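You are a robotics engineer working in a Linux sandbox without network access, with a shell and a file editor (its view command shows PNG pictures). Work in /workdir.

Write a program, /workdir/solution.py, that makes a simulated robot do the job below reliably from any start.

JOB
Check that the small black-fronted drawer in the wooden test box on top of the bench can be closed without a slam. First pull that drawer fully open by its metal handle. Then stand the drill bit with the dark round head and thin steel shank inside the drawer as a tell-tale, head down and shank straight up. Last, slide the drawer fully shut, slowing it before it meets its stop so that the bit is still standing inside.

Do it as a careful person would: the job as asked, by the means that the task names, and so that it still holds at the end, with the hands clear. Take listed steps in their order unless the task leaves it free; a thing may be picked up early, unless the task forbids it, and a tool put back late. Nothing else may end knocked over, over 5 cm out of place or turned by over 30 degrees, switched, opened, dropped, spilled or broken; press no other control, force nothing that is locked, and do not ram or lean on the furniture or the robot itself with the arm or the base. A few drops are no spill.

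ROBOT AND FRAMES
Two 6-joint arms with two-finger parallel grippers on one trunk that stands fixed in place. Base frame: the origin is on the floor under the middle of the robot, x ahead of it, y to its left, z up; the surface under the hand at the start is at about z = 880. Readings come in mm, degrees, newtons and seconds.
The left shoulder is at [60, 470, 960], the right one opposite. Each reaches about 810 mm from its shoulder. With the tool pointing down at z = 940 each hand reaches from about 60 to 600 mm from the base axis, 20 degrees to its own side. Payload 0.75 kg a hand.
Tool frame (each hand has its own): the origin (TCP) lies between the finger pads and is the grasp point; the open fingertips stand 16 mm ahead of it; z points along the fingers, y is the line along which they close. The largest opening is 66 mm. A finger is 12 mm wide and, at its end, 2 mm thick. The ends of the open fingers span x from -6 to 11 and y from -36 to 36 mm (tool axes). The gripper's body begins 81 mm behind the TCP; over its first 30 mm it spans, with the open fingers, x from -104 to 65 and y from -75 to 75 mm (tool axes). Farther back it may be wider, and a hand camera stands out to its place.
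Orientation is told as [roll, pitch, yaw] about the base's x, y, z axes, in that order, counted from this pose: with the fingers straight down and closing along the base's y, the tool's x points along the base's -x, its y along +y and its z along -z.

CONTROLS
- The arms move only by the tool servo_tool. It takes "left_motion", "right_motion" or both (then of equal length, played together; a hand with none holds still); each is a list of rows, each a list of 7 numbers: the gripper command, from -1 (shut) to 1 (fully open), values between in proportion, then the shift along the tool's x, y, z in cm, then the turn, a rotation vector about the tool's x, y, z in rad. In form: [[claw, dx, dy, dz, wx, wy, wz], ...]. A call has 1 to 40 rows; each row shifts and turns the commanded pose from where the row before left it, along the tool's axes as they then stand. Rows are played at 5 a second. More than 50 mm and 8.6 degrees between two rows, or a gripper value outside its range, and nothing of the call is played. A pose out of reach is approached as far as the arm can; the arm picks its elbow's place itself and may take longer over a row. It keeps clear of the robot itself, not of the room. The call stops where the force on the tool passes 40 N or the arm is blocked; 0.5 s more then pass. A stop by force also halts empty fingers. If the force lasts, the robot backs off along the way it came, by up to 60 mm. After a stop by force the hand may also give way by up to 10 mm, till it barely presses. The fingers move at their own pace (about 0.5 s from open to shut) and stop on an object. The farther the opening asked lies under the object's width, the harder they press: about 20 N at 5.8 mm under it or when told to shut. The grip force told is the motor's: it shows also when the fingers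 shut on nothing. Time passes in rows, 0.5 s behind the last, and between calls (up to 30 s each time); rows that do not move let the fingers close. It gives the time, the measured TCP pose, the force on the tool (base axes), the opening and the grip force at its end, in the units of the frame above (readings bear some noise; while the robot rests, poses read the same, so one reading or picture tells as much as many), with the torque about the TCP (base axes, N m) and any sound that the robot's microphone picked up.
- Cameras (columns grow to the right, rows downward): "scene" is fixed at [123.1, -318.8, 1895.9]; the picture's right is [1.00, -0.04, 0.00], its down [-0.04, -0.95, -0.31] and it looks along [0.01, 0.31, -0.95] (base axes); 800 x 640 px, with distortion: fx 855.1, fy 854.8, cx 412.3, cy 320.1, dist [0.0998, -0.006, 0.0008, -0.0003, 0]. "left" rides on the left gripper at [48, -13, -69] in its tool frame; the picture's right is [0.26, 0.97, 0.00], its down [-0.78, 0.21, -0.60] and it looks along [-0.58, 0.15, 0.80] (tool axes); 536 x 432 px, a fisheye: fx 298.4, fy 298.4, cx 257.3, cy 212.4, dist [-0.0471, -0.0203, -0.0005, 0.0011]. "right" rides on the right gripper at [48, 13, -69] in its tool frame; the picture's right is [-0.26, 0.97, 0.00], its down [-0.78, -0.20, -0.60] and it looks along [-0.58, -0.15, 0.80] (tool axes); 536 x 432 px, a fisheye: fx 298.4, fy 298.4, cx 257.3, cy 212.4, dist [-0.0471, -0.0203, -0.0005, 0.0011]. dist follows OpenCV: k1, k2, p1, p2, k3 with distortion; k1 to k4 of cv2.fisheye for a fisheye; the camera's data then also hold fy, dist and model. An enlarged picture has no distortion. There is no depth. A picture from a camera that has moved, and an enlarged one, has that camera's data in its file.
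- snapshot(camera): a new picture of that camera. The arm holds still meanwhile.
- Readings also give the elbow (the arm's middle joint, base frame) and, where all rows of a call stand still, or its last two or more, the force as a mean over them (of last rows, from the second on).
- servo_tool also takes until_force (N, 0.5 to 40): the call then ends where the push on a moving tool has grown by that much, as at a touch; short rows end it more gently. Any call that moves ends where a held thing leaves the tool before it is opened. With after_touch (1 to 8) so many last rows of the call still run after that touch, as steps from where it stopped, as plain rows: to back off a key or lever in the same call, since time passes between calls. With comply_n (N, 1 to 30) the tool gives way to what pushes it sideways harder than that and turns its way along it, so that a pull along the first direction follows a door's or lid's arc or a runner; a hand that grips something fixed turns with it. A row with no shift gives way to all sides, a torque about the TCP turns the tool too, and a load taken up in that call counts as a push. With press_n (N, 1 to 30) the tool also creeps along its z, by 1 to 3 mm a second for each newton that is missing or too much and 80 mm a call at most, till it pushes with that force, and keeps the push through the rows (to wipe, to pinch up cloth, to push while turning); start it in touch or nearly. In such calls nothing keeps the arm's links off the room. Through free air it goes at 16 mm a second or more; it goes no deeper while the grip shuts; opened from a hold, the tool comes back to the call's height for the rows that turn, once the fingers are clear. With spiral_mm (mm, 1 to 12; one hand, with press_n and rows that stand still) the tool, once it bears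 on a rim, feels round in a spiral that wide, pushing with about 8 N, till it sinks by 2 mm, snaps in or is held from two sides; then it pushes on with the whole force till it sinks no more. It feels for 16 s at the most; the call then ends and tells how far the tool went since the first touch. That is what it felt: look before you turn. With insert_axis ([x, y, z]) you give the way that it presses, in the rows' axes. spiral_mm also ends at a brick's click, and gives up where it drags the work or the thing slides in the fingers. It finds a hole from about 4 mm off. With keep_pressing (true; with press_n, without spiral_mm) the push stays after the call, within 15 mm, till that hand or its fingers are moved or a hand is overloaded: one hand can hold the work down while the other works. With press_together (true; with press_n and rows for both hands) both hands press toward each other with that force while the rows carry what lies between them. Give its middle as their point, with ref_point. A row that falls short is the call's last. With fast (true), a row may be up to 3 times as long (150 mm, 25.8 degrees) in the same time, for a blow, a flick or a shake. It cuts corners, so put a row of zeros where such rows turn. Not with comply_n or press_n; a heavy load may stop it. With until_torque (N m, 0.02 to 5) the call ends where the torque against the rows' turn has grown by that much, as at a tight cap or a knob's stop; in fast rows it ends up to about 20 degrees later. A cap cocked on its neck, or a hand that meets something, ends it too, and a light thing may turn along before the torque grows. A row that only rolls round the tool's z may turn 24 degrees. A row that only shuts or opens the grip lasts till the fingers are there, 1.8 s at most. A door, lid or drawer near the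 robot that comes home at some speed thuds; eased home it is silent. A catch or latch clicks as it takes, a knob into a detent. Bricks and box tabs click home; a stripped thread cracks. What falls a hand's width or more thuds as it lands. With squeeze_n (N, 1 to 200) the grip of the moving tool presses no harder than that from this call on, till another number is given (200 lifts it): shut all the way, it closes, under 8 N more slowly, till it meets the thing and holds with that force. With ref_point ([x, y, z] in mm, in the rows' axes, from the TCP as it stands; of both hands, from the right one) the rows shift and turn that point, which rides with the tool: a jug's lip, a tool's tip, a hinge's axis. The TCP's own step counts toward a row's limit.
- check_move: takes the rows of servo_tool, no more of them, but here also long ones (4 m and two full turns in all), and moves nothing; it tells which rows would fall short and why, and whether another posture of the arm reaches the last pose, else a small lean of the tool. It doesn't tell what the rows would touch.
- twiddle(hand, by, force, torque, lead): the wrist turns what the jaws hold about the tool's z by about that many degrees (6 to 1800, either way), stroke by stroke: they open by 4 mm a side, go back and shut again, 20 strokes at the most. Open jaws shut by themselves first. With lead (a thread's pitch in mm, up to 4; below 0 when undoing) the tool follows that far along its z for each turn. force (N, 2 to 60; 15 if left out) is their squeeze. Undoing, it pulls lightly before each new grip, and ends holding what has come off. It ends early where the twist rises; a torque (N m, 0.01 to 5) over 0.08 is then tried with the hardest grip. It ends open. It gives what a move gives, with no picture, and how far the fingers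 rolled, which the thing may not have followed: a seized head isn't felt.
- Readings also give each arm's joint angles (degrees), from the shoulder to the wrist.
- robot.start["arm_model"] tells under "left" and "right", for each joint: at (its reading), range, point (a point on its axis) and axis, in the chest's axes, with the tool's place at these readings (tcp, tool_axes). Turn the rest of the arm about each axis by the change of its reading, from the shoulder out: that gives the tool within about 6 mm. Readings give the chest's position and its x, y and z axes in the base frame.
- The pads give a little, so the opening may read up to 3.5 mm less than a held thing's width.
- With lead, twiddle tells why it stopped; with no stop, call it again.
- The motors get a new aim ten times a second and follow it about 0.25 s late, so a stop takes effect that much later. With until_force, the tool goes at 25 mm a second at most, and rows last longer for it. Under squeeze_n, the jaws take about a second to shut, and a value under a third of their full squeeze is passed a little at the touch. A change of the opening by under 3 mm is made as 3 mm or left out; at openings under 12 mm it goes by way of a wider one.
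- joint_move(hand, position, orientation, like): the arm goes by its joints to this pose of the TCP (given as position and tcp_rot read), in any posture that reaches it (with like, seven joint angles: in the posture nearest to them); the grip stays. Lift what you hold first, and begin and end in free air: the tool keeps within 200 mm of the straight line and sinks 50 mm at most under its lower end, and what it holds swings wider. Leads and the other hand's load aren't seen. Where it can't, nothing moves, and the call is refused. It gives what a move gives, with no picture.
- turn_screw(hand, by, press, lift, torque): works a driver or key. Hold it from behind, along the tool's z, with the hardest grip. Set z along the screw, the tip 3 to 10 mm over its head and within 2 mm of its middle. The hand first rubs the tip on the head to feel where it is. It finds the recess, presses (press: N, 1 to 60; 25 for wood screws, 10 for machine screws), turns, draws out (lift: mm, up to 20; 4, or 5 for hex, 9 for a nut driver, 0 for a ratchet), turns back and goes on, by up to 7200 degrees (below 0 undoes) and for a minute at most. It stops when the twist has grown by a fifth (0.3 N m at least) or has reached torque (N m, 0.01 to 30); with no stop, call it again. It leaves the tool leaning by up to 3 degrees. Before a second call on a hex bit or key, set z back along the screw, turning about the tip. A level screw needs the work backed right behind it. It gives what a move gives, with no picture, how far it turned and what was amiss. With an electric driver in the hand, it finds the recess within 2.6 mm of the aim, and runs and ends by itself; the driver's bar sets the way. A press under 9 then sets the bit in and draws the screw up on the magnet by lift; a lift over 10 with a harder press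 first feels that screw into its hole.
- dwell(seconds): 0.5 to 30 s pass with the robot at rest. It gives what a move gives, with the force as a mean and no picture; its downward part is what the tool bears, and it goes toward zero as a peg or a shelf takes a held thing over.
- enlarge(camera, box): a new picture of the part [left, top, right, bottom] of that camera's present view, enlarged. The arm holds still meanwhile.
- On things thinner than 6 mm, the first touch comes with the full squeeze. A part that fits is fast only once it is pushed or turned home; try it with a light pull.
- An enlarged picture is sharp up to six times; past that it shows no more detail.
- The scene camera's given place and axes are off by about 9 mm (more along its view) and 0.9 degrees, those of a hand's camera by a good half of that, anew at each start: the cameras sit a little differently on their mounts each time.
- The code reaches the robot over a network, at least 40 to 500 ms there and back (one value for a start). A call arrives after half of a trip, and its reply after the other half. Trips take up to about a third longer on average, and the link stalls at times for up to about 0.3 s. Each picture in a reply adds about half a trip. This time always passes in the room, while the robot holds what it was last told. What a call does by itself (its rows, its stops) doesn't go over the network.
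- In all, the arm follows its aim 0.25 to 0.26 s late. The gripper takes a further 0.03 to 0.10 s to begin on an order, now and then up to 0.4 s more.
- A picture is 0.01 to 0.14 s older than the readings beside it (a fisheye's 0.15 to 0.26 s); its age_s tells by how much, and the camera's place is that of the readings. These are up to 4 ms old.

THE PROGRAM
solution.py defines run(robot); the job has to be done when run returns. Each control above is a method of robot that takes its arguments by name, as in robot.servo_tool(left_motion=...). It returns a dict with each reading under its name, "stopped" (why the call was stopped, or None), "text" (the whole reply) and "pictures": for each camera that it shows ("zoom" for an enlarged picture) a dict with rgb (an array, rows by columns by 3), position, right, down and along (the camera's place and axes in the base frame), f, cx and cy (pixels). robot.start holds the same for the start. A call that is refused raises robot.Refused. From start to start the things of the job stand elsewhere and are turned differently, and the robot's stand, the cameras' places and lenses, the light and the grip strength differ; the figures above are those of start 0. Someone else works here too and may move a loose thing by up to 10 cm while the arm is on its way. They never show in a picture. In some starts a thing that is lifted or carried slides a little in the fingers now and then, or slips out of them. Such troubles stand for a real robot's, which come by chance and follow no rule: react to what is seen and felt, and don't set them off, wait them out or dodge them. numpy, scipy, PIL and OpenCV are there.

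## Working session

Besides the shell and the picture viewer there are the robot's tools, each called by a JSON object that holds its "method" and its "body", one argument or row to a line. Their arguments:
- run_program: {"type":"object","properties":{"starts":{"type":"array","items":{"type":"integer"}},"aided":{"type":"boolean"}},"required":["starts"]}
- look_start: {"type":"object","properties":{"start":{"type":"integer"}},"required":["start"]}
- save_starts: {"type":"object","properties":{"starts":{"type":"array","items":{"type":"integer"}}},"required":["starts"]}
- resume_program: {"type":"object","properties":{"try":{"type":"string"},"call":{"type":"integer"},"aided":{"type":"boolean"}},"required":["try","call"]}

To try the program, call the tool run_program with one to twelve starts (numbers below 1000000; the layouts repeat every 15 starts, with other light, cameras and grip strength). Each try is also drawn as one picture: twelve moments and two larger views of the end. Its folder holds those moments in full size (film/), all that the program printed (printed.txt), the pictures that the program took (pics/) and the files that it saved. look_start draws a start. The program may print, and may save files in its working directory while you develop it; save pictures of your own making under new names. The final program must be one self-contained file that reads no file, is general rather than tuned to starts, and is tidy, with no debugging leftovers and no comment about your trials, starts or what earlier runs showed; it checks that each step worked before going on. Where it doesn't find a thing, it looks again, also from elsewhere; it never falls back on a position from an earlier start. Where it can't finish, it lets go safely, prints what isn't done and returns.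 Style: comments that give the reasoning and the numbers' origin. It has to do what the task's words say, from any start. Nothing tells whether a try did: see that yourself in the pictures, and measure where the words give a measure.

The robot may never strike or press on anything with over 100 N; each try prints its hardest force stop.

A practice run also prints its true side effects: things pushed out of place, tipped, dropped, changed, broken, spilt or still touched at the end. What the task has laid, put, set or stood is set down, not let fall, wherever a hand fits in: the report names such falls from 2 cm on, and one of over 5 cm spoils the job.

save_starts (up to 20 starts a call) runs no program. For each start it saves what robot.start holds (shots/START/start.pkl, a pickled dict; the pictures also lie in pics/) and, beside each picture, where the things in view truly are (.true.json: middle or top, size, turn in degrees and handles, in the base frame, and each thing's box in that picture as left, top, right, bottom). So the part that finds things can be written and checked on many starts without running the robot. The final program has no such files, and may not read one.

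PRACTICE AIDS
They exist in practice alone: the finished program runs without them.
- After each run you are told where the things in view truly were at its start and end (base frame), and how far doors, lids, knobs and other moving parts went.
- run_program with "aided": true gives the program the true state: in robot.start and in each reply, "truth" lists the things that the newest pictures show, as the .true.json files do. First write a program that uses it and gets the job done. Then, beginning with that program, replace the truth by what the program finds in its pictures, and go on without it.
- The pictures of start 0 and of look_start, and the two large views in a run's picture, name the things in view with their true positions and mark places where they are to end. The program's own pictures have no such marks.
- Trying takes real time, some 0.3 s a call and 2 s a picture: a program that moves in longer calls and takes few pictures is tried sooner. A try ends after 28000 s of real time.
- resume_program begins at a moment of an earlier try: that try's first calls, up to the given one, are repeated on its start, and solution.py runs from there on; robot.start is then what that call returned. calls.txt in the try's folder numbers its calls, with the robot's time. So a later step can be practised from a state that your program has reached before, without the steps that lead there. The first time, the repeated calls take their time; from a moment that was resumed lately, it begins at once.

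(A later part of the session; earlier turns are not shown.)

{"method": "run_program", "body": {
  "starts": [161,162,163],
  "aided": true
}}

```text
start 161: the program ran to its end; ended at 340 s after 171 calls; force stops 0; side effects: none; picture: runs/044_start161/film.png
truly, at the start (base frame, mm): test drawer middle [523.0, 110.0, 937.0], slid to 0.0 (shut 0.0, open 220.0); 26 mm cup bit middle [279.0, -286.0, 914.0], turned -178.0 degrees; runner tester switch middle [397.0, -90.0, 978.0], turned to -0.0 degrees (shut 0.0, open 90.0); runner tester zero button middle [403.0, -90.0, 920.0], slid to -0.0 (shut 0.0, open 5.0); grooved carcass middle [370.0, 452.0, 927.0], turned 180.0 degrees; branding press ram middle [469.0, -360.0, 1043.0], slid to -0.0 (shut 0.0, open 44.0); dowels drawer middle [444.0, 44.0, 716.0], slid to 0.0 (shut 0.0, open 336.0); mortised block middle [590.0, 432.0, 899.0], turned 180.0 degrees
truly, at the end (base frame, mm): test drawer middle [303.0, 110.0, 937.0], slid to 220.0 (shut 0.0, open 220.0); 26 mm cup bit middle [316.0, 130.0, 953.0], turned -152.0 degrees; test drawer tray top [319.0, 110.0, 919.0], turned -90.0 degrees; runner tester switch middle [397.0, -90.0, 978.0], turned to -0.0 degrees (shut 0.0, open 90.0); runner tester zero button middle [403.0, -90.0, 920.0], slid to -0.0 (shut 0.0, open 5.0); grooved carcass middle [370.0, 452.0, 927.0], turned 180.0 degrees; branding press ram middle [469.0, -360.0, 1043.0], slid to -0.0 (shut 0.0, open 44.0); blank plaque middle [289.0, -511.0, 889.0], turned -90.0 degrees; die heater switch middle [347.0, -515.0, 928.0], turned to -0.0 degrees (shut 0.0, open 90.0); mortised block middle [590.0, 432.0, 899.0], turned 180.0 degrees
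truly, parts that move: test drawer slides from 0 (shut) to 220 (open) mm: 0 at the start, 0 to 220 on the way, 220 at the end; runner tester switch turns from 0 (shut) to 90 (open) degrees: -0 at the start, -0 to -0 on the way, -0 at the end; runner tester zero button slides from 0 (shut) to 5 (open) mm: -0 at the start, -0 to -0 on the way, -0 at the end; branding press ram slides from 0 (shut) to 44 (open) mm: -0 at the start, -0 to -0 on the way, -0 at the end; dowels drawer slides from 0 (shut) to 336 (open) mm: 0 at the start, 0 to 0 on the way, 0 at the end; die heater switch turns from 0 (shut) to 90 (open) degrees: -0 at the start, -0 to -0 on the way, -0 at the end; branding press lever turns from 0 (shut) to 80 (open) degrees: -0 at the start, -0 to -0 on the way, -0 at the end; screws drawer slides from 0 (shut) to 336 (open) mm: 0 at the start, 0 to 0 on the way, 0 at the end
Trying again: forced drop.
Trying again: stopped in row 11 (left hand): the arm was blocked; the commanded pose is now the measured one.
Trying again: stopped in row 11 (left hand): the arm was blocked (forearm on something outside); the commanded pose is now the mea
Trying again: stopped in row 11 (left hand): the arm was blocked; the commanded pose is now the measured one.
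Trying again: stopped in row 11 (left hand): the arm was blocked (forearm on something outside); the commanded pose is now the mea
Trying again: stopped in row 11 (left hand): the arm was blocked; the commanded pose is now the measured one.
Trying again: stopped in row 11 (left hand): the arm was blocked (forearm on something outside); the commanded pose is now the mea
Trying again: stopped in row 11 (left hand): the arm was blocked; the commanded pose is now the measured one.
Trying again: stopped in row 12 (left hand): the arm was blocked (forearm on something outside); the commanded pose is now the mea
Giving up: stopped in row 11 (left hand): the arm was blocked (forearm on something outside); the commanded pose is now the measur

start 162: the program ran to its end; ended at 203 s after 113 calls; force stops 0; side effects: none; picture: runs/044_start162/film.png
truly, at the start (base frame, mm): test drawer middle [523.0, 160.0, 937.0], slid to 0.0 (shut 0.0, open 220.0); 26 mm cup bit middle [308.0, -256.0, 914.0], turned 130.0 degrees; runner tester switch middle [397.0, -40.0, 978.0], turned to -0.0 degrees (shut 0.0, open 90.0); runner tester zero button middle [403.0, -40.0, 920.0], slid to -0.0 (shut 0.0, open 5.0); branding press ram middle [469.0, -310.0, 1043.0], slid to -0.0 (shut 0.0, open 44.0); grooved carcass middle [370.0, 502.0, 927.0], turned 180.0 degrees; blank plaque middle [289.0, -407.0, 889.0], turned -90.0 degrees; dowels drawer middle [444.0, 94.0, 716.0], slid to 0.0 (shut 0.0, open 336.0); die heater switch middle [347.0, -465.0, 928.0], turned to -0.0 degrees (shut 0.0, open 90.0)
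truly, at the end (base frame, mm): test drawer middle [523.0, 160.0, 937.0], slid to -0.0 (shut 0.0, open 220.0); runner tester switch middle [397.0, -40.0, 978.0], turned to -0.0 degrees (shut 0.0, open 90.0); runner tester zero button middle [403.0, -40.0, 920.0], slid to -0.0 (shut 0.0, open 5.0); branding press ram middle [469.0, -310.0, 1043.0], slid to -0.0 (shut 0.0, open 44.0); dowels drawer middle [444.0, 94.0, 716.0], slid to 0.0 (shut 0.0, open 336.0); grooved carcass middle [370.0, 502.0, 927.0], turned 180.0 degrees; blank plaque middle [289.0, -407.0, 889.0], turned -90.0 degrees; die heater switch middle [347.0, -465.0, 928.0], turned to -0.0 degrees (shut 0.0, open 90.0); branding press lever middle [473.0, -365.0, 1280.0], turned to -0.0 degrees (shut 0.0, open 80.0)
truly, parts that move: test drawer slides from 0 (shut) to 220 (open) mm: 0 at the start, 0 to 220 on the way, -0 at the end; runner tester switch turns from 0 (shut) to 90 (open) degrees: -0 at the start, -0 to -0 on the way, -0 at the end; runner tester zero button slides from 0 (shut) to 5 (open) mm: -0 at the start, -0 to -0 on the way, -0 at the end; branding press ram slides from 0 (shut) to 44 (open) mm: -0 at the start, -0 to -0 on the way, -0 at the end; dowels drawer slides from 0 (shut) to 336 (open) mm: 0 at the start, 0 to 0 on the way, 0 at the end; die heater switch turns from 0 (shut) to 90 (open) degrees: -0 at the start, -0 to -0 on the way, -0 at the end; branding press lever turns from 0 (shut) to 80 (open) degrees: -0 at the start, -0 to -0 on the way, -0 at the end; screws drawer slides from 0 (shut) to 336 (open) mm: 0 at the start, 0 to 0 on the way, 0 at the end
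Trying again: forced drop.

start 163: the program ran to its end; ended at 403 s after 239 calls; force stops 3, the hardest at 40 N; side effects: none; picture: runs/044_start163/film.png
truly, at the start (base frame, mm): test drawer middle [623.0, 60.0, 937.0], slid to 0.0 (shut 0.0, open 220.0); 26 mm cup bit middle [365.0, -89.0, 914.0], turned -100.0 degrees; runner tester switch middle [497.0, -140.0, 978.0], turned to -0.0 degrees (shut 0.0, open 90.0); blank plaque middle [389.0, -281.0, 889.0], turned -90.0 degrees; runner tester zero button middle [503.0, -140.0, 920.0], slid to -0.0 (shut 0.0, open 5.0); grooved carcass middle [470.0, 402.0, 927.0], turned 180.0 degrees
truly, at the end (base frame, mm): test drawer middle [403.0, 60.0, 937.0], slid to 220.0 (shut 0.0, open 220.0); 26 mm cup bit middle [453.0, 52.0, 953.0], turned -44.0 degrees; test drawer tray top [419.0, 60.0, 919.0], turned -90.0 degrees; blank plaque middle [389.0, -281.0, 889.0], turned -90.0 degrees; runner tester switch middle [497.0, -140.0, 978.0], turned to -0.0 degrees (shut 0.0, open 90.0); runner tester zero button middle [503.0, -140.0, 920.0], slid to -0.0 (shut 0.0, open 5.0); branding press ram middle [569.0, -410.0, 1043.0], slid to -0.0 (shut 0.0, open 44.0); grooved carcass middle [470.0, 402.0, 927.0], turned 180.0 degrees; branding press lever middle [573.0, -465.0, 1280.0], turned to -0.0 degrees (shut 0.0, open 80.0); die heater switch middle [447.0, -565.0, 928.0], turned to -0.0 degrees (shut 0.0, open 90.0)
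truly, parts that move: test drawer slides from 0 (shut) to 220 (open) mm: 0 at the start, 0 to 220 on the way, 220 at the end; runner tester switch turns from 0 (shut) to 90 (open) degrees: -0 at the start, -0 to -0 on the way, -0 at the end; runner tester zero button slides from 0 (shut) to 5 (open) mm: -0 at the start, -0 to -0 on the way, -0 at the end; branding press ram slides from 0 (shut) to 44 (open) mm: -0 at the start, -0 to -0 on the way, -0 at the end; dowels drawer slides from 0 (shut) to 336 (open) mm: 0 at the start, 0 to 0 on the way, 0 at the end; branding press lever turns from 0 (shut) to 80 (open) degrees: -0 at the start, -0 to -0 on the way, -0 at the end; die heater switch turns from 0 (shut) to 90 (open) degrees: -0 at the start, -0 to -0 on the way, -0 at the end; screws drawer slides from 0 (shut) to 336 (open) mm: 0 at the start, 0 to 0 on the way, 0 at the end
Trying again: forced drop.
Trying again: the bit is not seen standing in the drawer.
Trying again: stopped in row 4 (left hand): the force on the tool passed its limit at 40 N (the readings are from after the stop);
Trying again: stopped in row 5 (left hand): the force on the tool passed its limit at 40 N (the readings are from after the stop);
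Trying again: stopped in row 5 (left hand): the force on the tool passed its limit at 40 N (the readings are from after the stop);
Trying again: stopped in row 13 (left hand): the arm was blocked; the commanded pose is now the measured one.
Trying again: stopped in row 13 (left hand): the arm was blocked (forearm on something outside); the commanded pose is now the mea
Trying again: stopped in row 13 (left hand): the arm was blocked (forearm on something outside); the commanded pose is now the mea
Trying again: stopped in row 13 (left hand): the arm was blocked (forearm on something outside); the commanded pose is now the mea
Giving up: stopped in row 13 (left hand): the arm was blocked (forearm on something outside); the commanded pose is now the measur
```

```bash
cd /workdir && for s in 161 162 163; do echo == $s; awk '/forced drop/{f=1} f' runs/044_start$s/trace.txt | head -$([ $s = 163 ] && echo 95 || echo 30) | cut -c1-175 | grep -v "withdraw"; done
```

```text
== 161
Trying again: forced drop.
 60 R rise<after_trouble_with_bit t114 p[ 318.4  129.1 1053.8] lag[ 1.2 -0.1 21.6] r2.0 F[ 0 -1 -8] g8.9 f25
 61 R after_trouble_with_bit<persist t115 p[ 318.5  129.  1054.3] lag[ 1.1 -0.  21.1] r1.9 F[ 0  1 -8] g8.9 f25
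held [33.8 -0.5 48.3] 36.2 H61 foot [-28.5  19.   47.2] share 0.82 [325.0, 129.0, 1027.0] 15
 63 R carry<_carry2            t118 p[ 315.6  126.7 1033. ] lag[ 4.   2.3 -5.6] r0.5 F[-11 -27 -10] g8.9 f25
held [34.  -0.6 46.3] 37.8 H60 foot [-53.1  14.1  22.9] share 0.98 [313.0, 127.0, 1007.0] 6
place r12.2 [-50.  16. -29.] h60 t36 H61 room31.5 s0 [-50.  16. -29.]
 65 R carry<_carry2            t120 p[ 316.1  128.4 1028.4] lag[ 4.2  2.  -7.4] r0.5 F[ -5 -14  -2] g8.9 f25
held [34.1 -0.5 45.9] 38.0 H59 foot [-52.4  15.4  18.7] share 0.99 [314.0, 129.0, 1002.0] 7
 67 R carry<_carry2            t122 p[316.9 131.1 998.5] lag[ 3.6 -0.5 -5.8] r0.8 F[2 6 6] g8.9 f25
held [34.1 -0.4 45.5] 38.4 H59 foot [-52.2  17.8 -11.3] share 1.00 [315.0, 131.0, 972.0] 7
 69 R feel<set_down            t124 p[317.7 130.8 995.3] lag[ 2.8 -0.2 -5.1] r0.7 F[2 6 6] g8.9 f24
 70 R feel<set_down            t125 p[317.9 131.  994.8] lag[ 2.6 -0.4 -7.1] r0.7 F[2 5 6] g8.9 f25
 71 R feel<set_down            t126 p[317.7 130.6 989.9] lag[ 2.8  0.  -4.7] r0.6 F[2 8 6] g8.9 f25
 72 R feel<set_down            t128 p[318.2 131.1 989. ] lag[ 2.3 -0.5 -6.3] r0.6 F[2 6 6] g8.9 f25
 73 R feel<set_down            t129 p[318.3 131.5 988.5] lag[ 2.2 -0.9 -8.3] r0.7 F[2 4 6] g8.9 f26
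 74 R feel<set_down            t131 p[317.8 130.6 983.6] lag[ 2.7  0.  -5.9] r0.5 F[3 8 4] g8.9 f25
 75 R feel<set_down            t132 p[318.1 130.8 981.1] lag[ 2.4 -0.2 -5.9] r0.5 F[3 9 6] g8.9 f25
 76 R feel<set_down            t133 p[318.2 131.3 981.1] lag[ 2.3 -0.7 -8.4] r0.6 F[2 4 6] g8.9 f25
 77 R feel<set_down            t134 p[318.5 132.8 980.7] lag[  2.   -2.2 -10.5] r1.2 F[ 7 18 10] g8.9 f25
 78 R feel<set_down            t136 p[318.6 132.9 980.6] lag[  1.9  -2.3 -12.9] r1.6 F[ 8 19 12] g8.9 f25
 79 R feel<set_down            t137 p[318.2 131.3 980.4] lag[ 2.3 -0.7 -5.7] r1.0 F[ -4 -12  -2] g8.9 f25
held [33.1 -0.1 46. ] 37.1 H59 foot [-50.3  19.6 -28.6] share 0.88 [317.0, 132.0, 954.0] 4
 81 R let_go<set_down          t139 p[317.9 130.  980. ] lag[ 2.6  0.6 -5.3] r0.6 F[ -8 -20  -4] g31.9 f0
 86 R rise<find_in_tray        t146 p[ 296.8   90.  1042.3] lag[ 0.2 -0.1 18.2] r1.7 F[-1  0 -9] g31.9 f0
 87 R watch_bench<find_in_tray t150 p[ 220.1 -165.8 1081.6] lag[ 0.5 -0.6  3.9] r0.7 F[ 4 15  4] g66.0 f0
== 162
Trying again: forced drop.
 58 R rise<after_trouble_with_bit t110 p[ 249.9  133.9 1088.4] lag[ 3.5  1.9 -2.6] r0.5 F[-13 -28 -15] g8.5 f32
 59 R after_trouble_with_bit<persist t111 p[ 250.1  134.  1088.5] lag[ 3.3  1.8 -2.7] r0.5 F[-12 -26 -12] g8.5 f32
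held [36.4 -0.  66.2] 29.2 H76 foot [-119.   -21.6   57. ] share 0.95 [248.0, 139.0, 1048.0] 7
 61 R carry<_carry2            t116 p[ 266.9  123.8 1027.1] lag[ 0.6 -1.3 20.7] r1.9 F[12 33  8] g8.5 f32
held [36.5 -0.1 66.3] 29.2 H76 foot [-93.1 -45.3  -5.4] share 1.00 [271.0, 121.0, 983.0] 8
place r12.0 [-95. -44. -29.] h70 t30 H75 room23.9 s0 [-95. -44. -29.]
 63 R carry<_carry2            t118 p[ 266.7  124.5 1016.3] lag[ 1.3 -0.6 11.7] r1.1 F[ 8 25  7] g8.5 f32
held [36.5 -0.1 66.3] 29.2 H76 foot [-93.7 -45.2 -17.7] share 1.00 [271.0, 121.0, 971.0] 9
 65 R carry<_carry2            t119 p[ 266.8  125.3 1003.1] lag[ 1.1 -1.3 11.9] r1.2 F[ 8 24  7] g8.5 f32
held [36.5 -0.  66.3] 29.2 H76 foot [-93.6 -44.1 -29.6] share 0.99 [271.0, 122.0, 959.0] 9
 67 R feel<set_down            t121 p[266.7 125.1 999.5] lag[ 1.2 -1.1 13. ] r1.2 F[10 28  7] g8.5 f32
 68 R feel<set_down            t122 p[266.7 125.5 999.4] lag[ 1.2 -1.5 10.6] r1.0 F[10 29  8] g8.5 f32
 69 R feel<set_down            t124 p[266.6 125.3 999.4] lag[ 1.3 -1.3  8.1] r0.8 F[ 9 28  8] g8.5 f32
 70 R feel<set_down            t125 p[266.1 124.5 999.4] lag[ 1.8 -0.5 12.5] r1.0 F[-1 -3 -6] g8.5 f32
held [36.4 -0.1 66.4] 29.1 H76 foot [-94.4 -45.  -33.4] share 0.98 [270.0, 121.0, 955.0] 8
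 72 R let_go<set_down          t126 p[ 266.   123.6 1005.1] lag[1.9 0.4 6.8] r1.1 F[ -4 -16  -8] g31.5 f0
 77 R rise<find_in_tray        t133 p[ 254.    89.9 1067.6] lag[ 0.3 -3.5 14.8] r1.3 F[ 8 22  5] g31.5 f0
 78 R watch_bench<find_in_tray t137 p[ 212.4 -106.4 1085.2] lag[ 1.2 -4.1  4.1] r0.8 F[ 4 17  6] g65.5 f0
 79 L find_in_tray<stands_in_tray t138 p[  85.7  240.3 1074.2] lag[ 0.1 -0.5  5.3] r1.3 F[ 0 -1 -9] g43.6 f0
 80 L find_in_tray<stands_in_tray t141 p[ 281.4  227.7 1067.2] lag[ 2.8 -0.   1.6] r0.4 F[-10   7  -9] g65.7 f0
 81   bit err[ -3.3 -14.6   8.6] ax[ 1.   3.4 57.2] head 0.95 shank 0.77 ([268.0, 117.0, 953.0], 0)
 81   bit err[ -3.9 -39.8 -18.5] ax[ -0.4 -57.   -6. ] head 0.95 shank 0.86 ([268.0, 117.0, 953.0], 0)
 82 L hover<see_how_it_rests   t147 p[ 210.2  129.5 1064.9] lag[ 0.  -2.3 -0.7] r0.6 F[-2 12 -7] g65.7 f0
 83   bit err[ 3.2 10.1 -7. ] ax[ 0.6 -1.1 57.3] head 1.00 shank 0.93 ([268.0, 117.0, 953.0], 0)
 83   bit err[ 28.3   4.3 -37.4] ax[ 55.  -13.8  -8.4] head 1.00 shank 0.52 ([268.0, 117.0, 953.0], 0)
== 163
Trying again: forced drop.
   !! 64 None ['right hand out of reach, approached as far as the arm can: row 1 (row 1: the arm is stretched; short by 12.0 mm and 0.0 degrees)']
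 64 R rise<after_trouble_with_bit t105 p[ 401.5   67.1 1025.9] lag[0. 0. 0.] r0.0 F[ 2  4 -7] g0.0 f26
 65 R after_trouble_with_bit<persist t106 p[ 401.3   67.  1026. ] lag[ 0.2  0.1 -0.1] r0.0 F[ 4  3 -6] g0.0 f26
   !! 66 None ['right hand out of reach, approached as far as the arm can: row 2 (row 2: the arm is stretched; short by 6.0 mm and 0.0 degrees)']
 68 R rise<find_in_tray        t110 p[ 383.9   57.6 1061.7] lag[1.2 1.2 1.4] r0.1 F[ 2  3 -7] g0.0 f26
 69 R watch_bench<find_in_tray t113 p[ 313.9 -213.5 1094.9] lag[ 1.   1.2 -6.8] r1.6 F[ 8 12  5] g66.1 f0
 70 L find_in_tray<put_bit_in  t114 p[ 171.4  124.  1070.8] lag[ 0.3  2.  10.1] r1.5 F[  0   1 -10] g43.7 f0
 71 L find_in_tray<put_bit_in  t116 p[ 377.3  113.7 1075.4] lag[ 1.6  0.7 -1.4] r0.1 F[-17  14 -11] g65.7 f0
 72   bit err[-11.8  -0.7  35.7] ax[ 0.   0.  57.3] head 0.79 shank 0.31 ([469.0, 19.0, 929.0], 98)
 72   bit err[  5.3 -17.9   3.9] ax[ 38.6 -39.6 -14.9] head 0.98 shank 0.66 ([469.0, 19.0, 929.0], 98)
 72   bit err[  8.1 -17.5   4.7] ax[ 43.1 -36.3 -10.4] head 0.98 shank 0.66 ([469.0, 19.0, 929.0], 98)
 73 R watch_bench<put_bit_in   t121 p[ 312.7 -417.9 1093.4] lag[ 2.2  5.6 -5.3] r2.4 F[9 4 8] g66.1 f0
 74 L hover<see_how_it_rests   t124 p[ 397.6   34.8 1070.1] lag[-0.3 -0.5  0.1] r0.4 F[-13  21 -12] g65.7 f0
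 75   bit err[-18.3  14.8  17.9] ax[ 0.   0.  57.3] head 0.75 shank 0.40 ([469.0, 19.0, 929.0], 98)
 75   bit err[-3.  -2.5 -5.2] ax[ 43.3 -36.6  -8.2] head 1.00 shank 0.79 ([469.0, 19.0, 929.0], 98)
 76 L hover<see_how_it_rests   t129 p[ 428.5  123.5 1165.8] lag[14.4 12.3 -6. ] r1.9 F[-31   9 -18] g65.7 f0
 77   bit err[ -5.9 -11.1  16.5] ax[ 0.   0.  57.3] head 0.80 shank 0.56 ([469.0, 19.0, 929.0], 98)
 77   bit err[ -5.9 -10.9  16.9] ax[ 0.   0.  57.3] head 0.80 shank 0.54 ([469.0, 19.0, 929.0], 98)
 77   bit err[ 14.2 -23.5  -6.3] ax[ 42.9 -36.7  -9.5] head 0.98 shank 0.67 ([469.0, 19.0, 929.0], 98)
 77   bit err[ 14.3 -23.6  -6.4] ax[ 43.  -36.7  -9.5] head 0.98 shank 0.72 ([469.0, 19.0, 929.0], 98)
plan r-14.3 [-23.9 -20.9 -20.2] h-40 t35 H46 room-1.8 s0
 78 L hover<pick               t134 p[ 418.5   57.6 1008.1] lag[-2.4  1.   3.2] r0.4 F[  8 -10   6] g65.7 f0
 79   bit err[1.9 2.2 3.1] ax[ 46.6 -29.3 -15.9] head 0.80 shank 0.67 ([469.0, 19.0, 929.0], 98)
plan r-15.0 [-21.  -20.6  -7.3] h-32 t35 H46 room-0.5 s10
 80 L lower_to<pick            t137 p[443.2  30.2 969.5] lag[-0.9 -0.9 -0.3] r0.3 F[-12  18  -4] g31.7 f0
 81   bit err[-0.6 -0.4  1.5] ax[ 44.7 -34.9  -8.2] head 0.85 shank 0.77 ([469.0, 19.0, 929.0], 98)
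 81   bit err[-0.6 -0.4  1.5] ax[ 44.7 -34.9  -8.2] head 0.85 shank 0.77 ([469.0, 19.0, 929.0], 98)
 82 L lower_to<pick            t138 p[452.9  19.3 950.5] lag[2.5 0.1 0.2] r0.4 F[-13  17   0] g31.7 f0
 83   bit err[-0.2  0.7  1.2] ax[ 46.4 -31.9 -10.6] head 0.68 shank 0.61 ([469.0, 19.0, 929.0], 98)
 84 L bring<pick               t140 p[476.2  12.9 945.5] lag[ 1.3  0.6 -0.3] r0.2 F[-15  21  -3] g31.7 f0
 85 L feel<pick                t142 p[476.5  12.9 944.2] lag[ 1.   0.6 -1.5] r0.2 F[-12  15   0] g31.7 f0
 86 L feel<pick                t143 p[476.9  12.5 944.1] lag[ 0.6  1.  -3.9] r0.2 F[-9 12  3] g31.7 f0
 87 L feel<pick                t144 p[477.8  11.5 944. ] lag[-0.3  2.  -6.3] r0.4 F[-6  9  5] g31.7 f0
 88 L feel<pick                t145 p[478.2  10.8 943.9] lag[-0.7  2.7 -8.7] r0.7 F[-5  6  7] g31.7 f0
 89 L feel<pick                t146 p[478.   11.2 944. ] lag[-0.5  2.3 -1.6] r0.5 F[-11  13  -2] g31.7 f0
 90 L pick<put_bit_in          t148 p[478.2  12.  943.8] lag[-0.7  1.5 -1.4] r0.2 F[-4  4  2] g8.6 f33
held [ 37.6   0.6 -16.4] 135.5 H46 foot [-23.5 -20.4 -12. ] share 0.82 [471.0, 21.0, 929.0] 98
 92 L pick<put_bit_in          t150 p[477.7  13.2 962.7] lag[-0.2  0.3 19.7] r2.0 F[-6  8 -9] g8.5 f33
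held [ 37.8  -0.3 -16.7] 135.6 H46 foot [-25.1 -19.5   8.2] share 0.94 [470.0, 23.0, 948.0] 99
 94 L set_right<put_bit_in     t152 p[478.3  11.5 957.1] lag[-0.8  2.  21.9] r2.1 F[ 18 -22   2] g8.5 f33
 95 L set_right<put_bit_in     t154 p[402.5  58.6 963.3] lag[-3.6  0.8 15.7] r1.6 F[ 12 -17   0] g8.5 f33
held [ 37.8  -0.2 -16.6] 135.5 H46 foot [-101.    24.7    8.5] share 1.00 [393.0, 67.0, 947.0] 99
 97 L set_right<put_bit_in     t160 p[399.4  58.5 978.8] lag[-0.5  0.9  0.2] r0.2 F[-19  27 -10] g8.5 f33
 98 L lower_to<set_right       t161 p[400.6  57.4 953. ] lag[-1.7  2.  -0. ] r0.2 F[  6 -10   5] g8.5 f33
 99 L feel<set_right           t162 p[400.6  57.8 950.1] lag[-1.7  1.6  0.4] r0.1 F[  6 -11   6] g8.5 f32
100 L feel<set_right           t163 p[400.6  57.9 947.8] lag[-1.7  1.5  0.2] r0.1 F[  8 -11   6] g8.5 f33
101 L feel<set_right           t164 p[400.9  57.9 945. ] lag[-2.   1.5  0.5] r0.1 F[ 10 -16   9] g8.5 f33
102 L feel<set_right           t166 p[400.6  57.6 943.3] lag[-1.7  1.8 -0.3] r0.2 F[  7 -12   8] g8.6 f33
103 L feel<set_right           t167 p[400.5  56.6 941.5] lag[-1.6  2.8 -1. ] r0.3 F[ 10 -18  10] g8.6 f34
104 L feel<set_right           t168 p[400.6  56.4 940.6] lag[-1.7  3.  -2.6] r0.4 F[ 11 -19  12] g8.6 f33
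105 L feel<set_right           t169 p[400.7  56.5 940.6] lag[-1.8  2.9 -5.1] r0.6 F[  6 -12  11] g8.6 f33
106 L feel<set_right           t170 p[400.9  56.6 940.5] lag[-2.   2.8 -7.5] r1.0 F[ 14 -22  16] g8.6 f33
107 L feel<set_right           t172 p[400.1  58.6 940.8] lag[-1.2  0.8 -0.3] r0.4 F[-8 12 -2] g8.6 f33
108 L let_go<set_right         t173 p[400.3  58.9 940.5] lag[-1.4  0.5 -0. ] r0.4 F[0 1 1] g31.7 f0
111 R watch_bench<find_in_tray t178 p[ 310.5 -221.2 1103.8] lag[  4.4   8.9 -15.7] r2.4 F[ -6 -11 -10] g66.1 f0
   !! 113 None ['left hand out of reach, approached as far as the arm can: row 4 (row 4: the arm is stretched; short by 6.0 mm and 0.0 degrees)']
   !! 114 None ['left hand out of reach, approached as far as the arm can: row 1 (row 1: the arm is stretched; short by 10.0 mm and 0.0 degrees)']
114 L rise<find_in_tray        t181 p[ 389.2   44.  1023.5] lag[0. 0. 0.] r0.0 F[ 0 -2 -2] g31.7 f0
115 L find_in_tray<stands_in_tray t187 p[ 378.1  115.3 1065.9] lag[ 0.8 -0.9  8.1] r1.1 F[ -4   2 -10] g65.7 f0
116   bit err[  5.5 -22.1  -3.2] ax[34.1 45.1 -8.9] head 0.94 shank 0.84 ([394.0, 48.0, 929.0], 98)
117 L hover<see_how_it_rests   t193 p[ 324.4   30.6 1068. ] lag[ 2.3 -5.5 -7.8] r0.8 F[ -7  20 -10] g65.7 f0
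118   bit err[ -8.  -26.3   8.8] ax[ 0.   0.  57.3] head 0.82 shank 0.21 ([394.0, 48.0, 929.0], 98)
118   bit err[-4.7 -2.5 -4.8] ax[32.5 46.5 -8.1] head 0.97 shank 0.79 ([394.0, 48.0, 929.0], 98)
119 L hover<see_how_it_rests   t199 p[ 380.4   68.  1067.9] lag[ 3.  -3.7 -7.7] r0.8 F[-16  15 -10] g65.7 f0
120   bit err[  6.7 -15.4   0.8] ax[32.9 46.2 -8.3] head 0.93 shank 0.74 ([394.0, 48.0, 929.0], 98)
120   bit err[  6.8 -15.8   0.3] ax[32.9 46.2 -8.3] head 0.93 shank 0.74 ([394.0, 48.0, 929.0], 98)
Trying again: the bit is not seen standing in the drawer.
121 R after_trouble_with_bit<persist t202 p[ 310.9 -219.5 1105. ] lag[  4.    7.2 -16.9] r2.4 F[-2 -4 -1] g66.1 f0
122 L after_trouble_with_bit<persist t203 p[ 381.1   67.4 1068.6] lag[ 2.3 -3.1 -8.4] r1.0 F[-11  10  -6] g65.7 f0
123 R watch_bench<find_in_tray t204 p[ 310.9 -219.5 1105. ] lag[  4.    7.2 -16.9] r2.4 F[-1 -3 -1] g66.1 f0
124 L find_in_tray<put_bit_in  t206 p[ 380.7  114.8 1064.2] lag[-1.8 -0.4  9.8] r1.2 F[ 1 -2 -8] g65.7 f0
125   bit err[  5.3 -21.7  -3.2] ax[34.1 45.2 -8.7] head 0.95 shank 0.78 ([394.0, 48.0, 929.0], 98)
125   bit err[-41.7 -98.9 -23.2] ax[56.7  0.6 -8.4] head 0.59 shank 0.69 ([394.0, 48.0, 929.0], 98)
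126 R watch_bench<put_bit_in   t211 p[ 314.6 -418.4 1093.6] lag[ 0.3  6.1 -5.5] r2.2 F[9 4 6] g66.1 f0
127 L hover<see_how_it_rests   t214 p[ 324.3   29.7 1067.8] lag[ 2.3 -4.3 -7.8] r1.1 F[-8 19 -9] g65.7 f0
128   bit err[-11.3   0.7   6.5] ax[ 35.1  44.  -11. ] head 0.59 shank 0.76 ([394.0, 48.0, 929.0], 98)
129 L hover<see_how_it_rests   t219 p[ 380.2   67.8 1068. ] lag[ 3.  -3.1 -8. ] r1.0 F[-8  7 -4] g65.7 f0
130   bit err[  7.2 -18.5  -2.2] ax[33.3 45.8 -8.5] head 0.92 shank 0.80 ([394.0, 48.0, 929.0], 98)
130   bit err[  7.2 -18.6  -2.3] ax[33.3 45.8 -8.5] head 0.92 shank 0.78 ([394.0, 48.0, 929.0], 98)
plan r1.6 [-82.8 -57.5 -17.1] h53 t0 H46 room19.9 s-10
131 L hover<pick               t227 p[ 383.9   43.9 1048. ] lag[ 0.6 -2.8 -7.7] r0.9 F[-15  22 -11] g65.7 f0
132   bit err[-12.1  -8.3   1.1] ax[34.8 44.8 -8.4] head 1.00 shank 0.58 ([394.0, 48.0, 929.0], 98)
plan r3.0 [-102.9  -46.7  -13.8] h52 t-15 H46 room6.5 s-10
133 L lower_to<pick            t229 p[387.3  64.7 973.3] lag[ 0.2 -0.6  8.3] r0.8 F[ 17 -18   3] g31.7 f0
134   bit err[-5.2 -5.2  5.7] ax[32.8 46.3 -8.4] head 0.96 shank 0.66 ([394.0, 48.0, 929.0], 98)
134   bit err[-5.1 -5.3  6.2] ax[33.  46.1 -8.4] head 0.96 shank 0.69 ([394.0, 48.0, 929.0], 98)
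```

View /workdir/runs/044_start161/film.png

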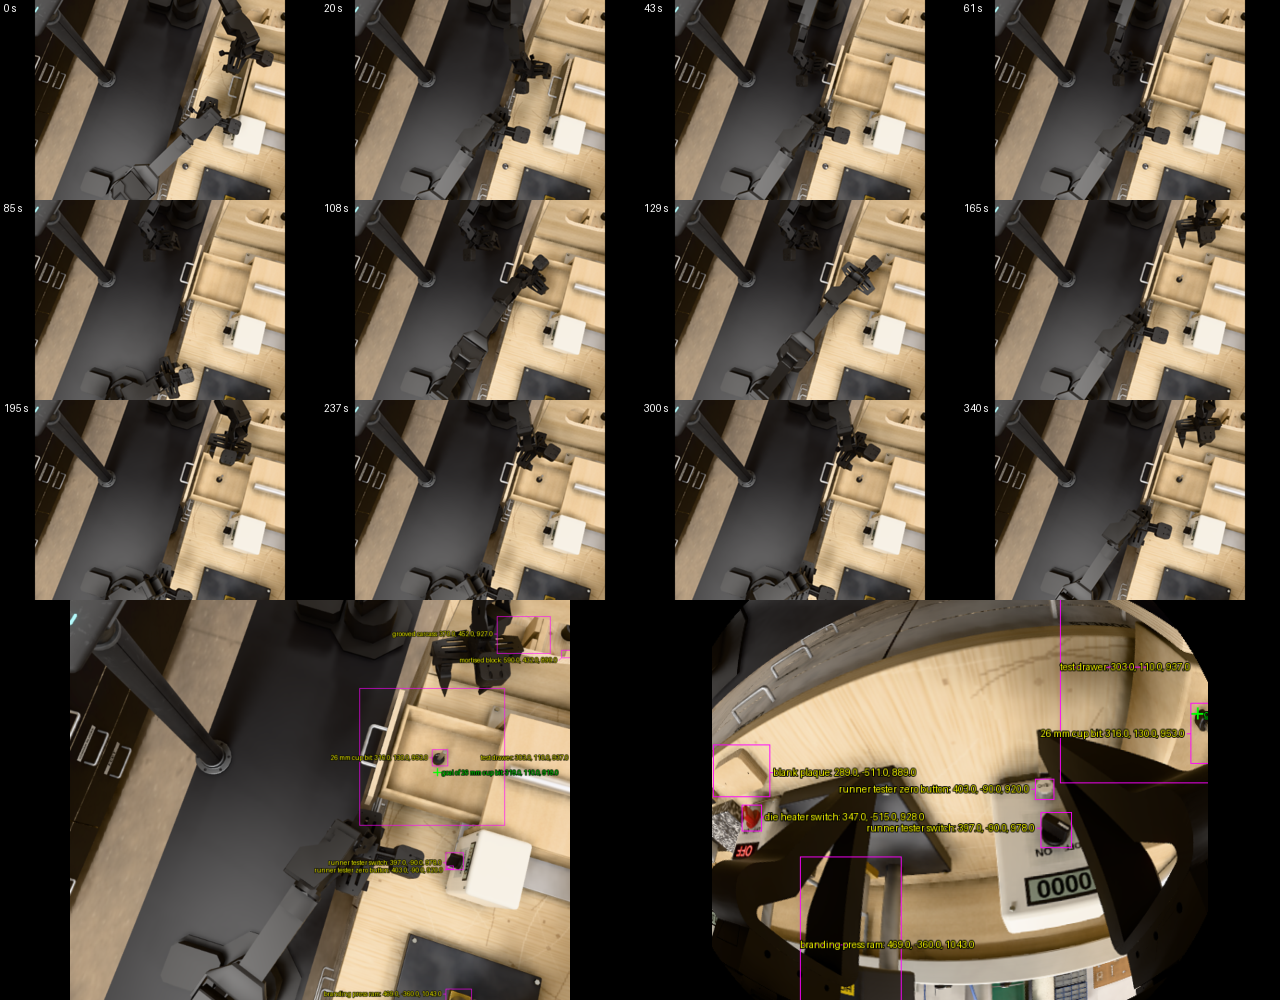

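```bash
cd /workdir && grep -n "L hover" runs/044_start161/trace.txt | head -4 | cut -c1-150; awk '/^134/{f=1} f' runs/044_start163/trace.txt | grep -v "withdraw\|bit err\|watch_bench\|after_trouble" | head -62 | cut -c1-150; awk '/^ 83/{f=1} f' runs/044_start162/trace.txt | head -9 | cut -c1-150
```

```text
108: 91 L hover<see_how_it_rests   t161 p[ 261.   144.2 1055.1] lag[-0.2  1.  -4.1] r1.0 F[-1  6  0] g65.8 f0
114: 93 L hover<see_how_it_rests   t165 p[ 299.5  212.5 1110.2] lag[0. 0. 0.] r0.0 F[ 4 -4  6] g65.8 f0
123:100 L hover<see_how_it_rests   t179 p[ 261.1  147.6 1051.7] lag[-0.5 -2.  -0.7] r0.3 F[-1  9 -3] g65.8 f0
129:102 L hover<see_how_it_rests   t183 p[ 298.   214.3 1108.5] lag[0. 0. 0.] r0.0 F[ 0 -1  3] g65.8 f0
135 L lower_to<pick            t231 p[395.5  63.  974.2] lag[ -0.1  -0.9 -12.1] r1.5 F[ 2 -3  6] g31.7 f0
137 L bring<pick               t233 p[400.6  54.7 951.2] lag[ -1.9  -0.1 -14.2] r1.7 F[ 4 -3  7] g31.7 f0
138 L bring<pick               t234 p[398.2  55.1 946.1] lag[ -2.1  -0.  -11.5] r1.4 F[ 5 -4  6] g31.7 f0
139 L feel<pick                t235 p[398.4  54.7 945.6] lag[ -2.3   0.4 -13.5] r1.6 F[ 7 -6 12] g31.9 f1
140 L feel<pick                t236 p[398.7  54.2 945.7] lag[ -2.6   0.9 -16.1] r1.8 F[ 9 -7 14] g31.9 f1
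141 L feel<pick                t238 p[399.   54.  945.7] lag[ -2.9   1.1 -18.6] r2.2 F[ 8 -6 17] g31.9 f0
142 L feel<pick                t239 p[398.7  54.3 945.8] lag[ -2.6   0.8 -12.6] r2.1 F[-3  3  3] g31.3 f0
143 L pick<put_bit_in          t240 p[398.3  54.6 945.5] lag[ -2.2   0.5 -12.3] r1.9 F[-3  4  3] g8.6 f33
held [36.3 -0.1 14.9] 82.7 H46 foot [-93.1 -42.   -7.5] share 0.96 [394.0, 48.0, 929.0] 98
145 L pick<put_bit_in          t243 p[394.7  58.  964.3] lag[ 1.4 -2.9  8.9] r0.8 F[-5  5 -9] g8.6 f33
held [36.2  0.1 14.6] 83.1 H46 foot [-96.9 -38.4  11.3] share 1.00 [391.0, 51.0, 948.0] 98
147 L set_right<put_bit_in     t245 p[396.   57.6 985.6] lag[ 0.1 -2.5 -6.6] r1.1 F[-18  22 -10] g8.6 f34
148 L set_right<put_bit_in     t246 p[397.4  58.6 985.8] lag[ 1.5  0.8 -6.8] r1.2 F[-10  12  -4] g8.6 f33
held [36.3 -0.1 13.7] 84.5 H46 foot [-92.9 -35.6  22.5] share 1.00 [396.0, 56.0, 970.0] 83
150 L set_right<put_bit_in     t249 p[399.6  59.5 968.6] lag[-0.7 -0.1 10.4] r1.3 F[ 15 -21   3] g8.6 f33
place r3.0 [-102.9  -46.7  -13.8] h0 t62 H46 room6.5 s-10 [-15   0 -29]
151 L carry<_carry2            t251 p[456.1  60.4 997.5] lag[ 0.4 -0.6 -7.6] r1.0 F[ 4 -8  3] g8.6 f33
held [36.3  0.4 16.3] 80.7 H46 foot [-12.    0.5   1.9] share 0.96 [467.0, 55.0, 990.0] 21
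153 L carry<_carry2            t253 p[455.3  60.1 991.5] lag[ -1.6  -0.9 -13.2] r1.6 F[ 1 -4  6] g8.6 f33
held [36.1  0.4 16.2] 80.9 H46 foot [-12.8   0.   -4.2] share 0.96 [466.0, 55.0, 984.0] 20
155 L feel<set_down            t254 p[455.   60.4 988.6] lag[ -1.3  -1.2 -12.8] r1.6 F[ 3 -3  5] g8.6 f33
156 L feel<set_down            t255 p[455.1  59.9 984.3] lag[ -1.4  -0.7 -11. ] r1.3 F[-1  0  4] g8.6 f32
157 L feel<set_down            t256 p[454.8  59.9 983. ] lag[ -1.1  -0.7 -12.2] r1.6 F[ 1 -4  5] g8.6 f34
158 L feel<set_down            t257 p[454.8  59.9 979.6] lag[ -1.1  -0.7 -11.3] r1.4 F[0 1 5] g8.6 f33
159 L feel<set_down            t259 p[454.5  59.6 977. ] lag[ -0.8  -0.4 -11.2] r1.4 F[1 2 3] g8.6 f33
160 L feel<set_down            t260 p[454.3  59.8 974.5] lag[ -0.6  -0.6 -11.2] r1.2 F[-2  5  3] g8.6 f33
161 L feel<set_down            t261 p[454.6  59.7 972.8] lag[ -0.9  -0.5 -12. ] r1.4 F[0 0 5] g8.6 f34
162 L feel<set_down            t262 p[455.   59.5 971.2] lag[ -1.3  -0.3 -12.9] r1.6 F[ 0 -4  5] g8.6 f33
163 L feel<set_down            t263 p[455.1  59.5 968.8] lag[ -1.4  -0.3 -13. ] r1.6 F[ 2 -3  5] g8.6 f33
164 L feel<set_down            t264 p[455.   59.6 966.6] lag[ -1.3  -0.4 -13.3] r1.6 F[ 1 -4  5] g8.6 f33
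165 L feel<set_down            t266 p[455.1  59.3 963.4] lag[ -1.4  -0.1 -12.6] r1.6 F[ 1 -4  5] g8.6 f33
166 L feel<set_down            t267 p[455.4  58.9 963.7] lag[ -1.7   0.3 -15.4] r1.9 F[0 0 7] g8.6 f33
167 L feel<set_down            t268 p[455.5  58.7 963.9] lag[ -1.8   0.5 -18.1] r2.1 F[-2  0  8] g8.6 f33
168 L feel<set_down            t269 p[455.7  58.2 964.3] lag[ -2.   1. -21.] r2.4 F[ 1 -2  9] g8.6 f33
169 L feel<set_down            t270 p[455.3  59.  963.2] lag[ -1.6   0.2 -11.6] r1.6 F[ 3 -4  4] g8.6 f33
held [36.1  0.4 16.2] 80.9 H46 foot [-12.5  -1.2 -32.4] share 0.57 [466.0, 53.0, 956.0] 20
171 L let_go<set_down          t272 p[455.2  59.1 963.2] lag[ -1.5   0.1 -11.6] r1.6 F[ 1 -1  4] g31.7 f0
   !! 176 stopped in row 4 (left hand): the force on the tool passed its limit at 40 N (the readings are from after the stop); the commanded pose is n
Trying again: stopped in row 4 (left hand): the force on the tool passed its limit at 40 N (the readings are from after the stop); the commanded pose 
   !! 179 stopped in row 5 (left hand): the force on the tool passed its limit at 40 N (the readings are from after the stop); the commanded pose is n
Trying again: stopped in row 5 (left hand): the force on the tool passed its limit at 40 N (the readings are from after the stop); the commanded pose 
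   !! 182 stopped in row 5 (left hand): the force on the tool passed its limit at 40 N (the readings are from after the stop); the commanded pose is n
Trying again: stopped in row 5 (left hand): the force on the tool passed its limit at 40 N (the readings are from after the stop); the commanded pose 
191 L rise<find_in_tray        t297 p[ 354.6   72.6 1067.3] lag[ 1.5  4.  12.6] r1.9 F[ 2  0 -9] g31.7 f0
192 L find_in_tray<put_bit_in  t301 p[ 375.6  113.1 1078. ] lag[ 3.3  1.3 -4. ] r0.7 F[-18  15 -11] g65.7 f0
195 L hover<see_how_it_rests   t310 p[ 398.9   48.6 1067.7] lag[ 3.5  0.9 -5.2] r1.0 F[-13  21 -12] g65.7 f0
   !! 197 stopped in row 13 (left hand): the arm was blocked; the commanded pose is now the measured one []
197 L hover<see_how_it_rests   t316 p[ 424.4  127.6 1156. ] lag[0. 0. 0.] r0.0 F[ 17 -14  15] g65.7 f0
Trying again: stopped in row 13 (left hand): the arm was blocked; the commanded pose is now the measured one.
201 L find_in_tray<put_bit_in  t322 p[ 382.8  117.8 1067. ] lag[-3.9 -3.4  7. ] r1.4 F[ 20 -17   9] g65.7 f0
204 L hover<see_how_it_rests   t330 p[ 400.9   56.6 1068.6] lag[ 0.8 -5.7 -5.5] r0.5 F[-12  20 -10] g65.7 f0
   !! 206 stopped in row 13 (left hand): the arm was blocked (forearm on something outside); the commanded pose is now the measured one []
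206 L hover<see_how_it_rests   t335 p[ 423.4  133.9 1157.5] lag[0. 0. 0.] r0.0 F[ 14 -11  14] g65.7 f0
Trying again: stopped in row 13 (left hand): the arm was blocked (forearm on something outside); the commanded pose is now the measured one.
210 L find_in_tray<put_bit_in  t341 p[ 380.6  114.5 1067. ] lag[-1.7 -0.1  7. ] r1.1 F[ 18 -15   9] g65.7 f0
213 L hover<see_how_it_rests   t349 p[ 399.8   56.3 1067.6] lag[ 2.  -5.2 -4.4] r0.4 F[-13  21 -10] g65.7 f0
   !! 215 stopped in row 13 (left hand): the arm was blocked (forearm on something outside); the commanded pose is now the measured one []
215 L hover<see_how_it_rests   t354 p[ 423.1  135.1 1158.2] lag[0. 0. 0.] r0.0 F[ 15 -11  14] g65.7 f0
Trying again: stopped in row 13 (left hand): the arm was blocked (forearm on something outside); the commanded pose is now the measured one.
219 L find_in_tray<put_bit_in  t360 p[ 381.1  115.  1063.7] lag[-2.2 -0.6 10.3] r1.4 F[ 14 -12   5] g65.7 f0
222 L hover<see_how_it_rests   t367 p[ 400.8   53.9 1067.5] lag[ 1.3 -2.9 -4.3] r0.3 F[-12  20 -10] g65.7 f0
   !! 224 stopped in row 13 (left hand): the arm was blocked (forearm on something outside); the commanded pose is now the measured one []
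 83   bit err[ 3.2 10.1 -7. ] ax[ 0.6 -1.1 57.3] head 1.00 shank 0.93 ([268.0, 117.0, 953.0], 0)
 83   bit err[ 28.3   4.3 -37.4] ax[ 55.  -13.8  -8.4] head 1.00 shank 0.52 ([268.0, 117.0, 953.0], 0)
 84 L hover<see_how_it_rests   t152 p[ 269.1  161.9 1064.4] lag[ 1.5 -1.3 -0.2] r0.6 F[-9 10 -8] g65.7 f0
 85   bit err[-2.2 -9.8  5.2] ax[ 1.4  4.1 57.1] head 0.97 shank 0.71 ([268.0, 117.0, 953.0], 0)
 85   bit err[ -2.8 -11.5   5.9] ax[ 0.   0.  57.3] head 0.97 shank 0.63 ([268.0, 117.0, 953.0], 0)
 85   bit err[ -1.3 -36.3 -22.5] ax[  3.3 -56.7  -7.6] head 0.91 shank 0.73 ([268.0, 117.0, 953.0], 0)
 85   bit err[ -1.3 -36.3 -22.5] ax[  3.3 -56.7  -7.6] head 0.91 shank 0.73 ([268.0, 117.0, 953.0], 0)
 86 L wait_by_handle<move_drawer t157 p[  83.9  241.5 1070.6] lag[ 2.4 -0.5 -0.1] r0.7 F[2 2 1] g65.7 f0
 87 L wait_by_handle<move_drawer t158 p[  86.1  241.2 1014.7] lag[ 0.2 -0.2 -4.2] r1.0 F[-1 -1  8] g65.7 f0
```

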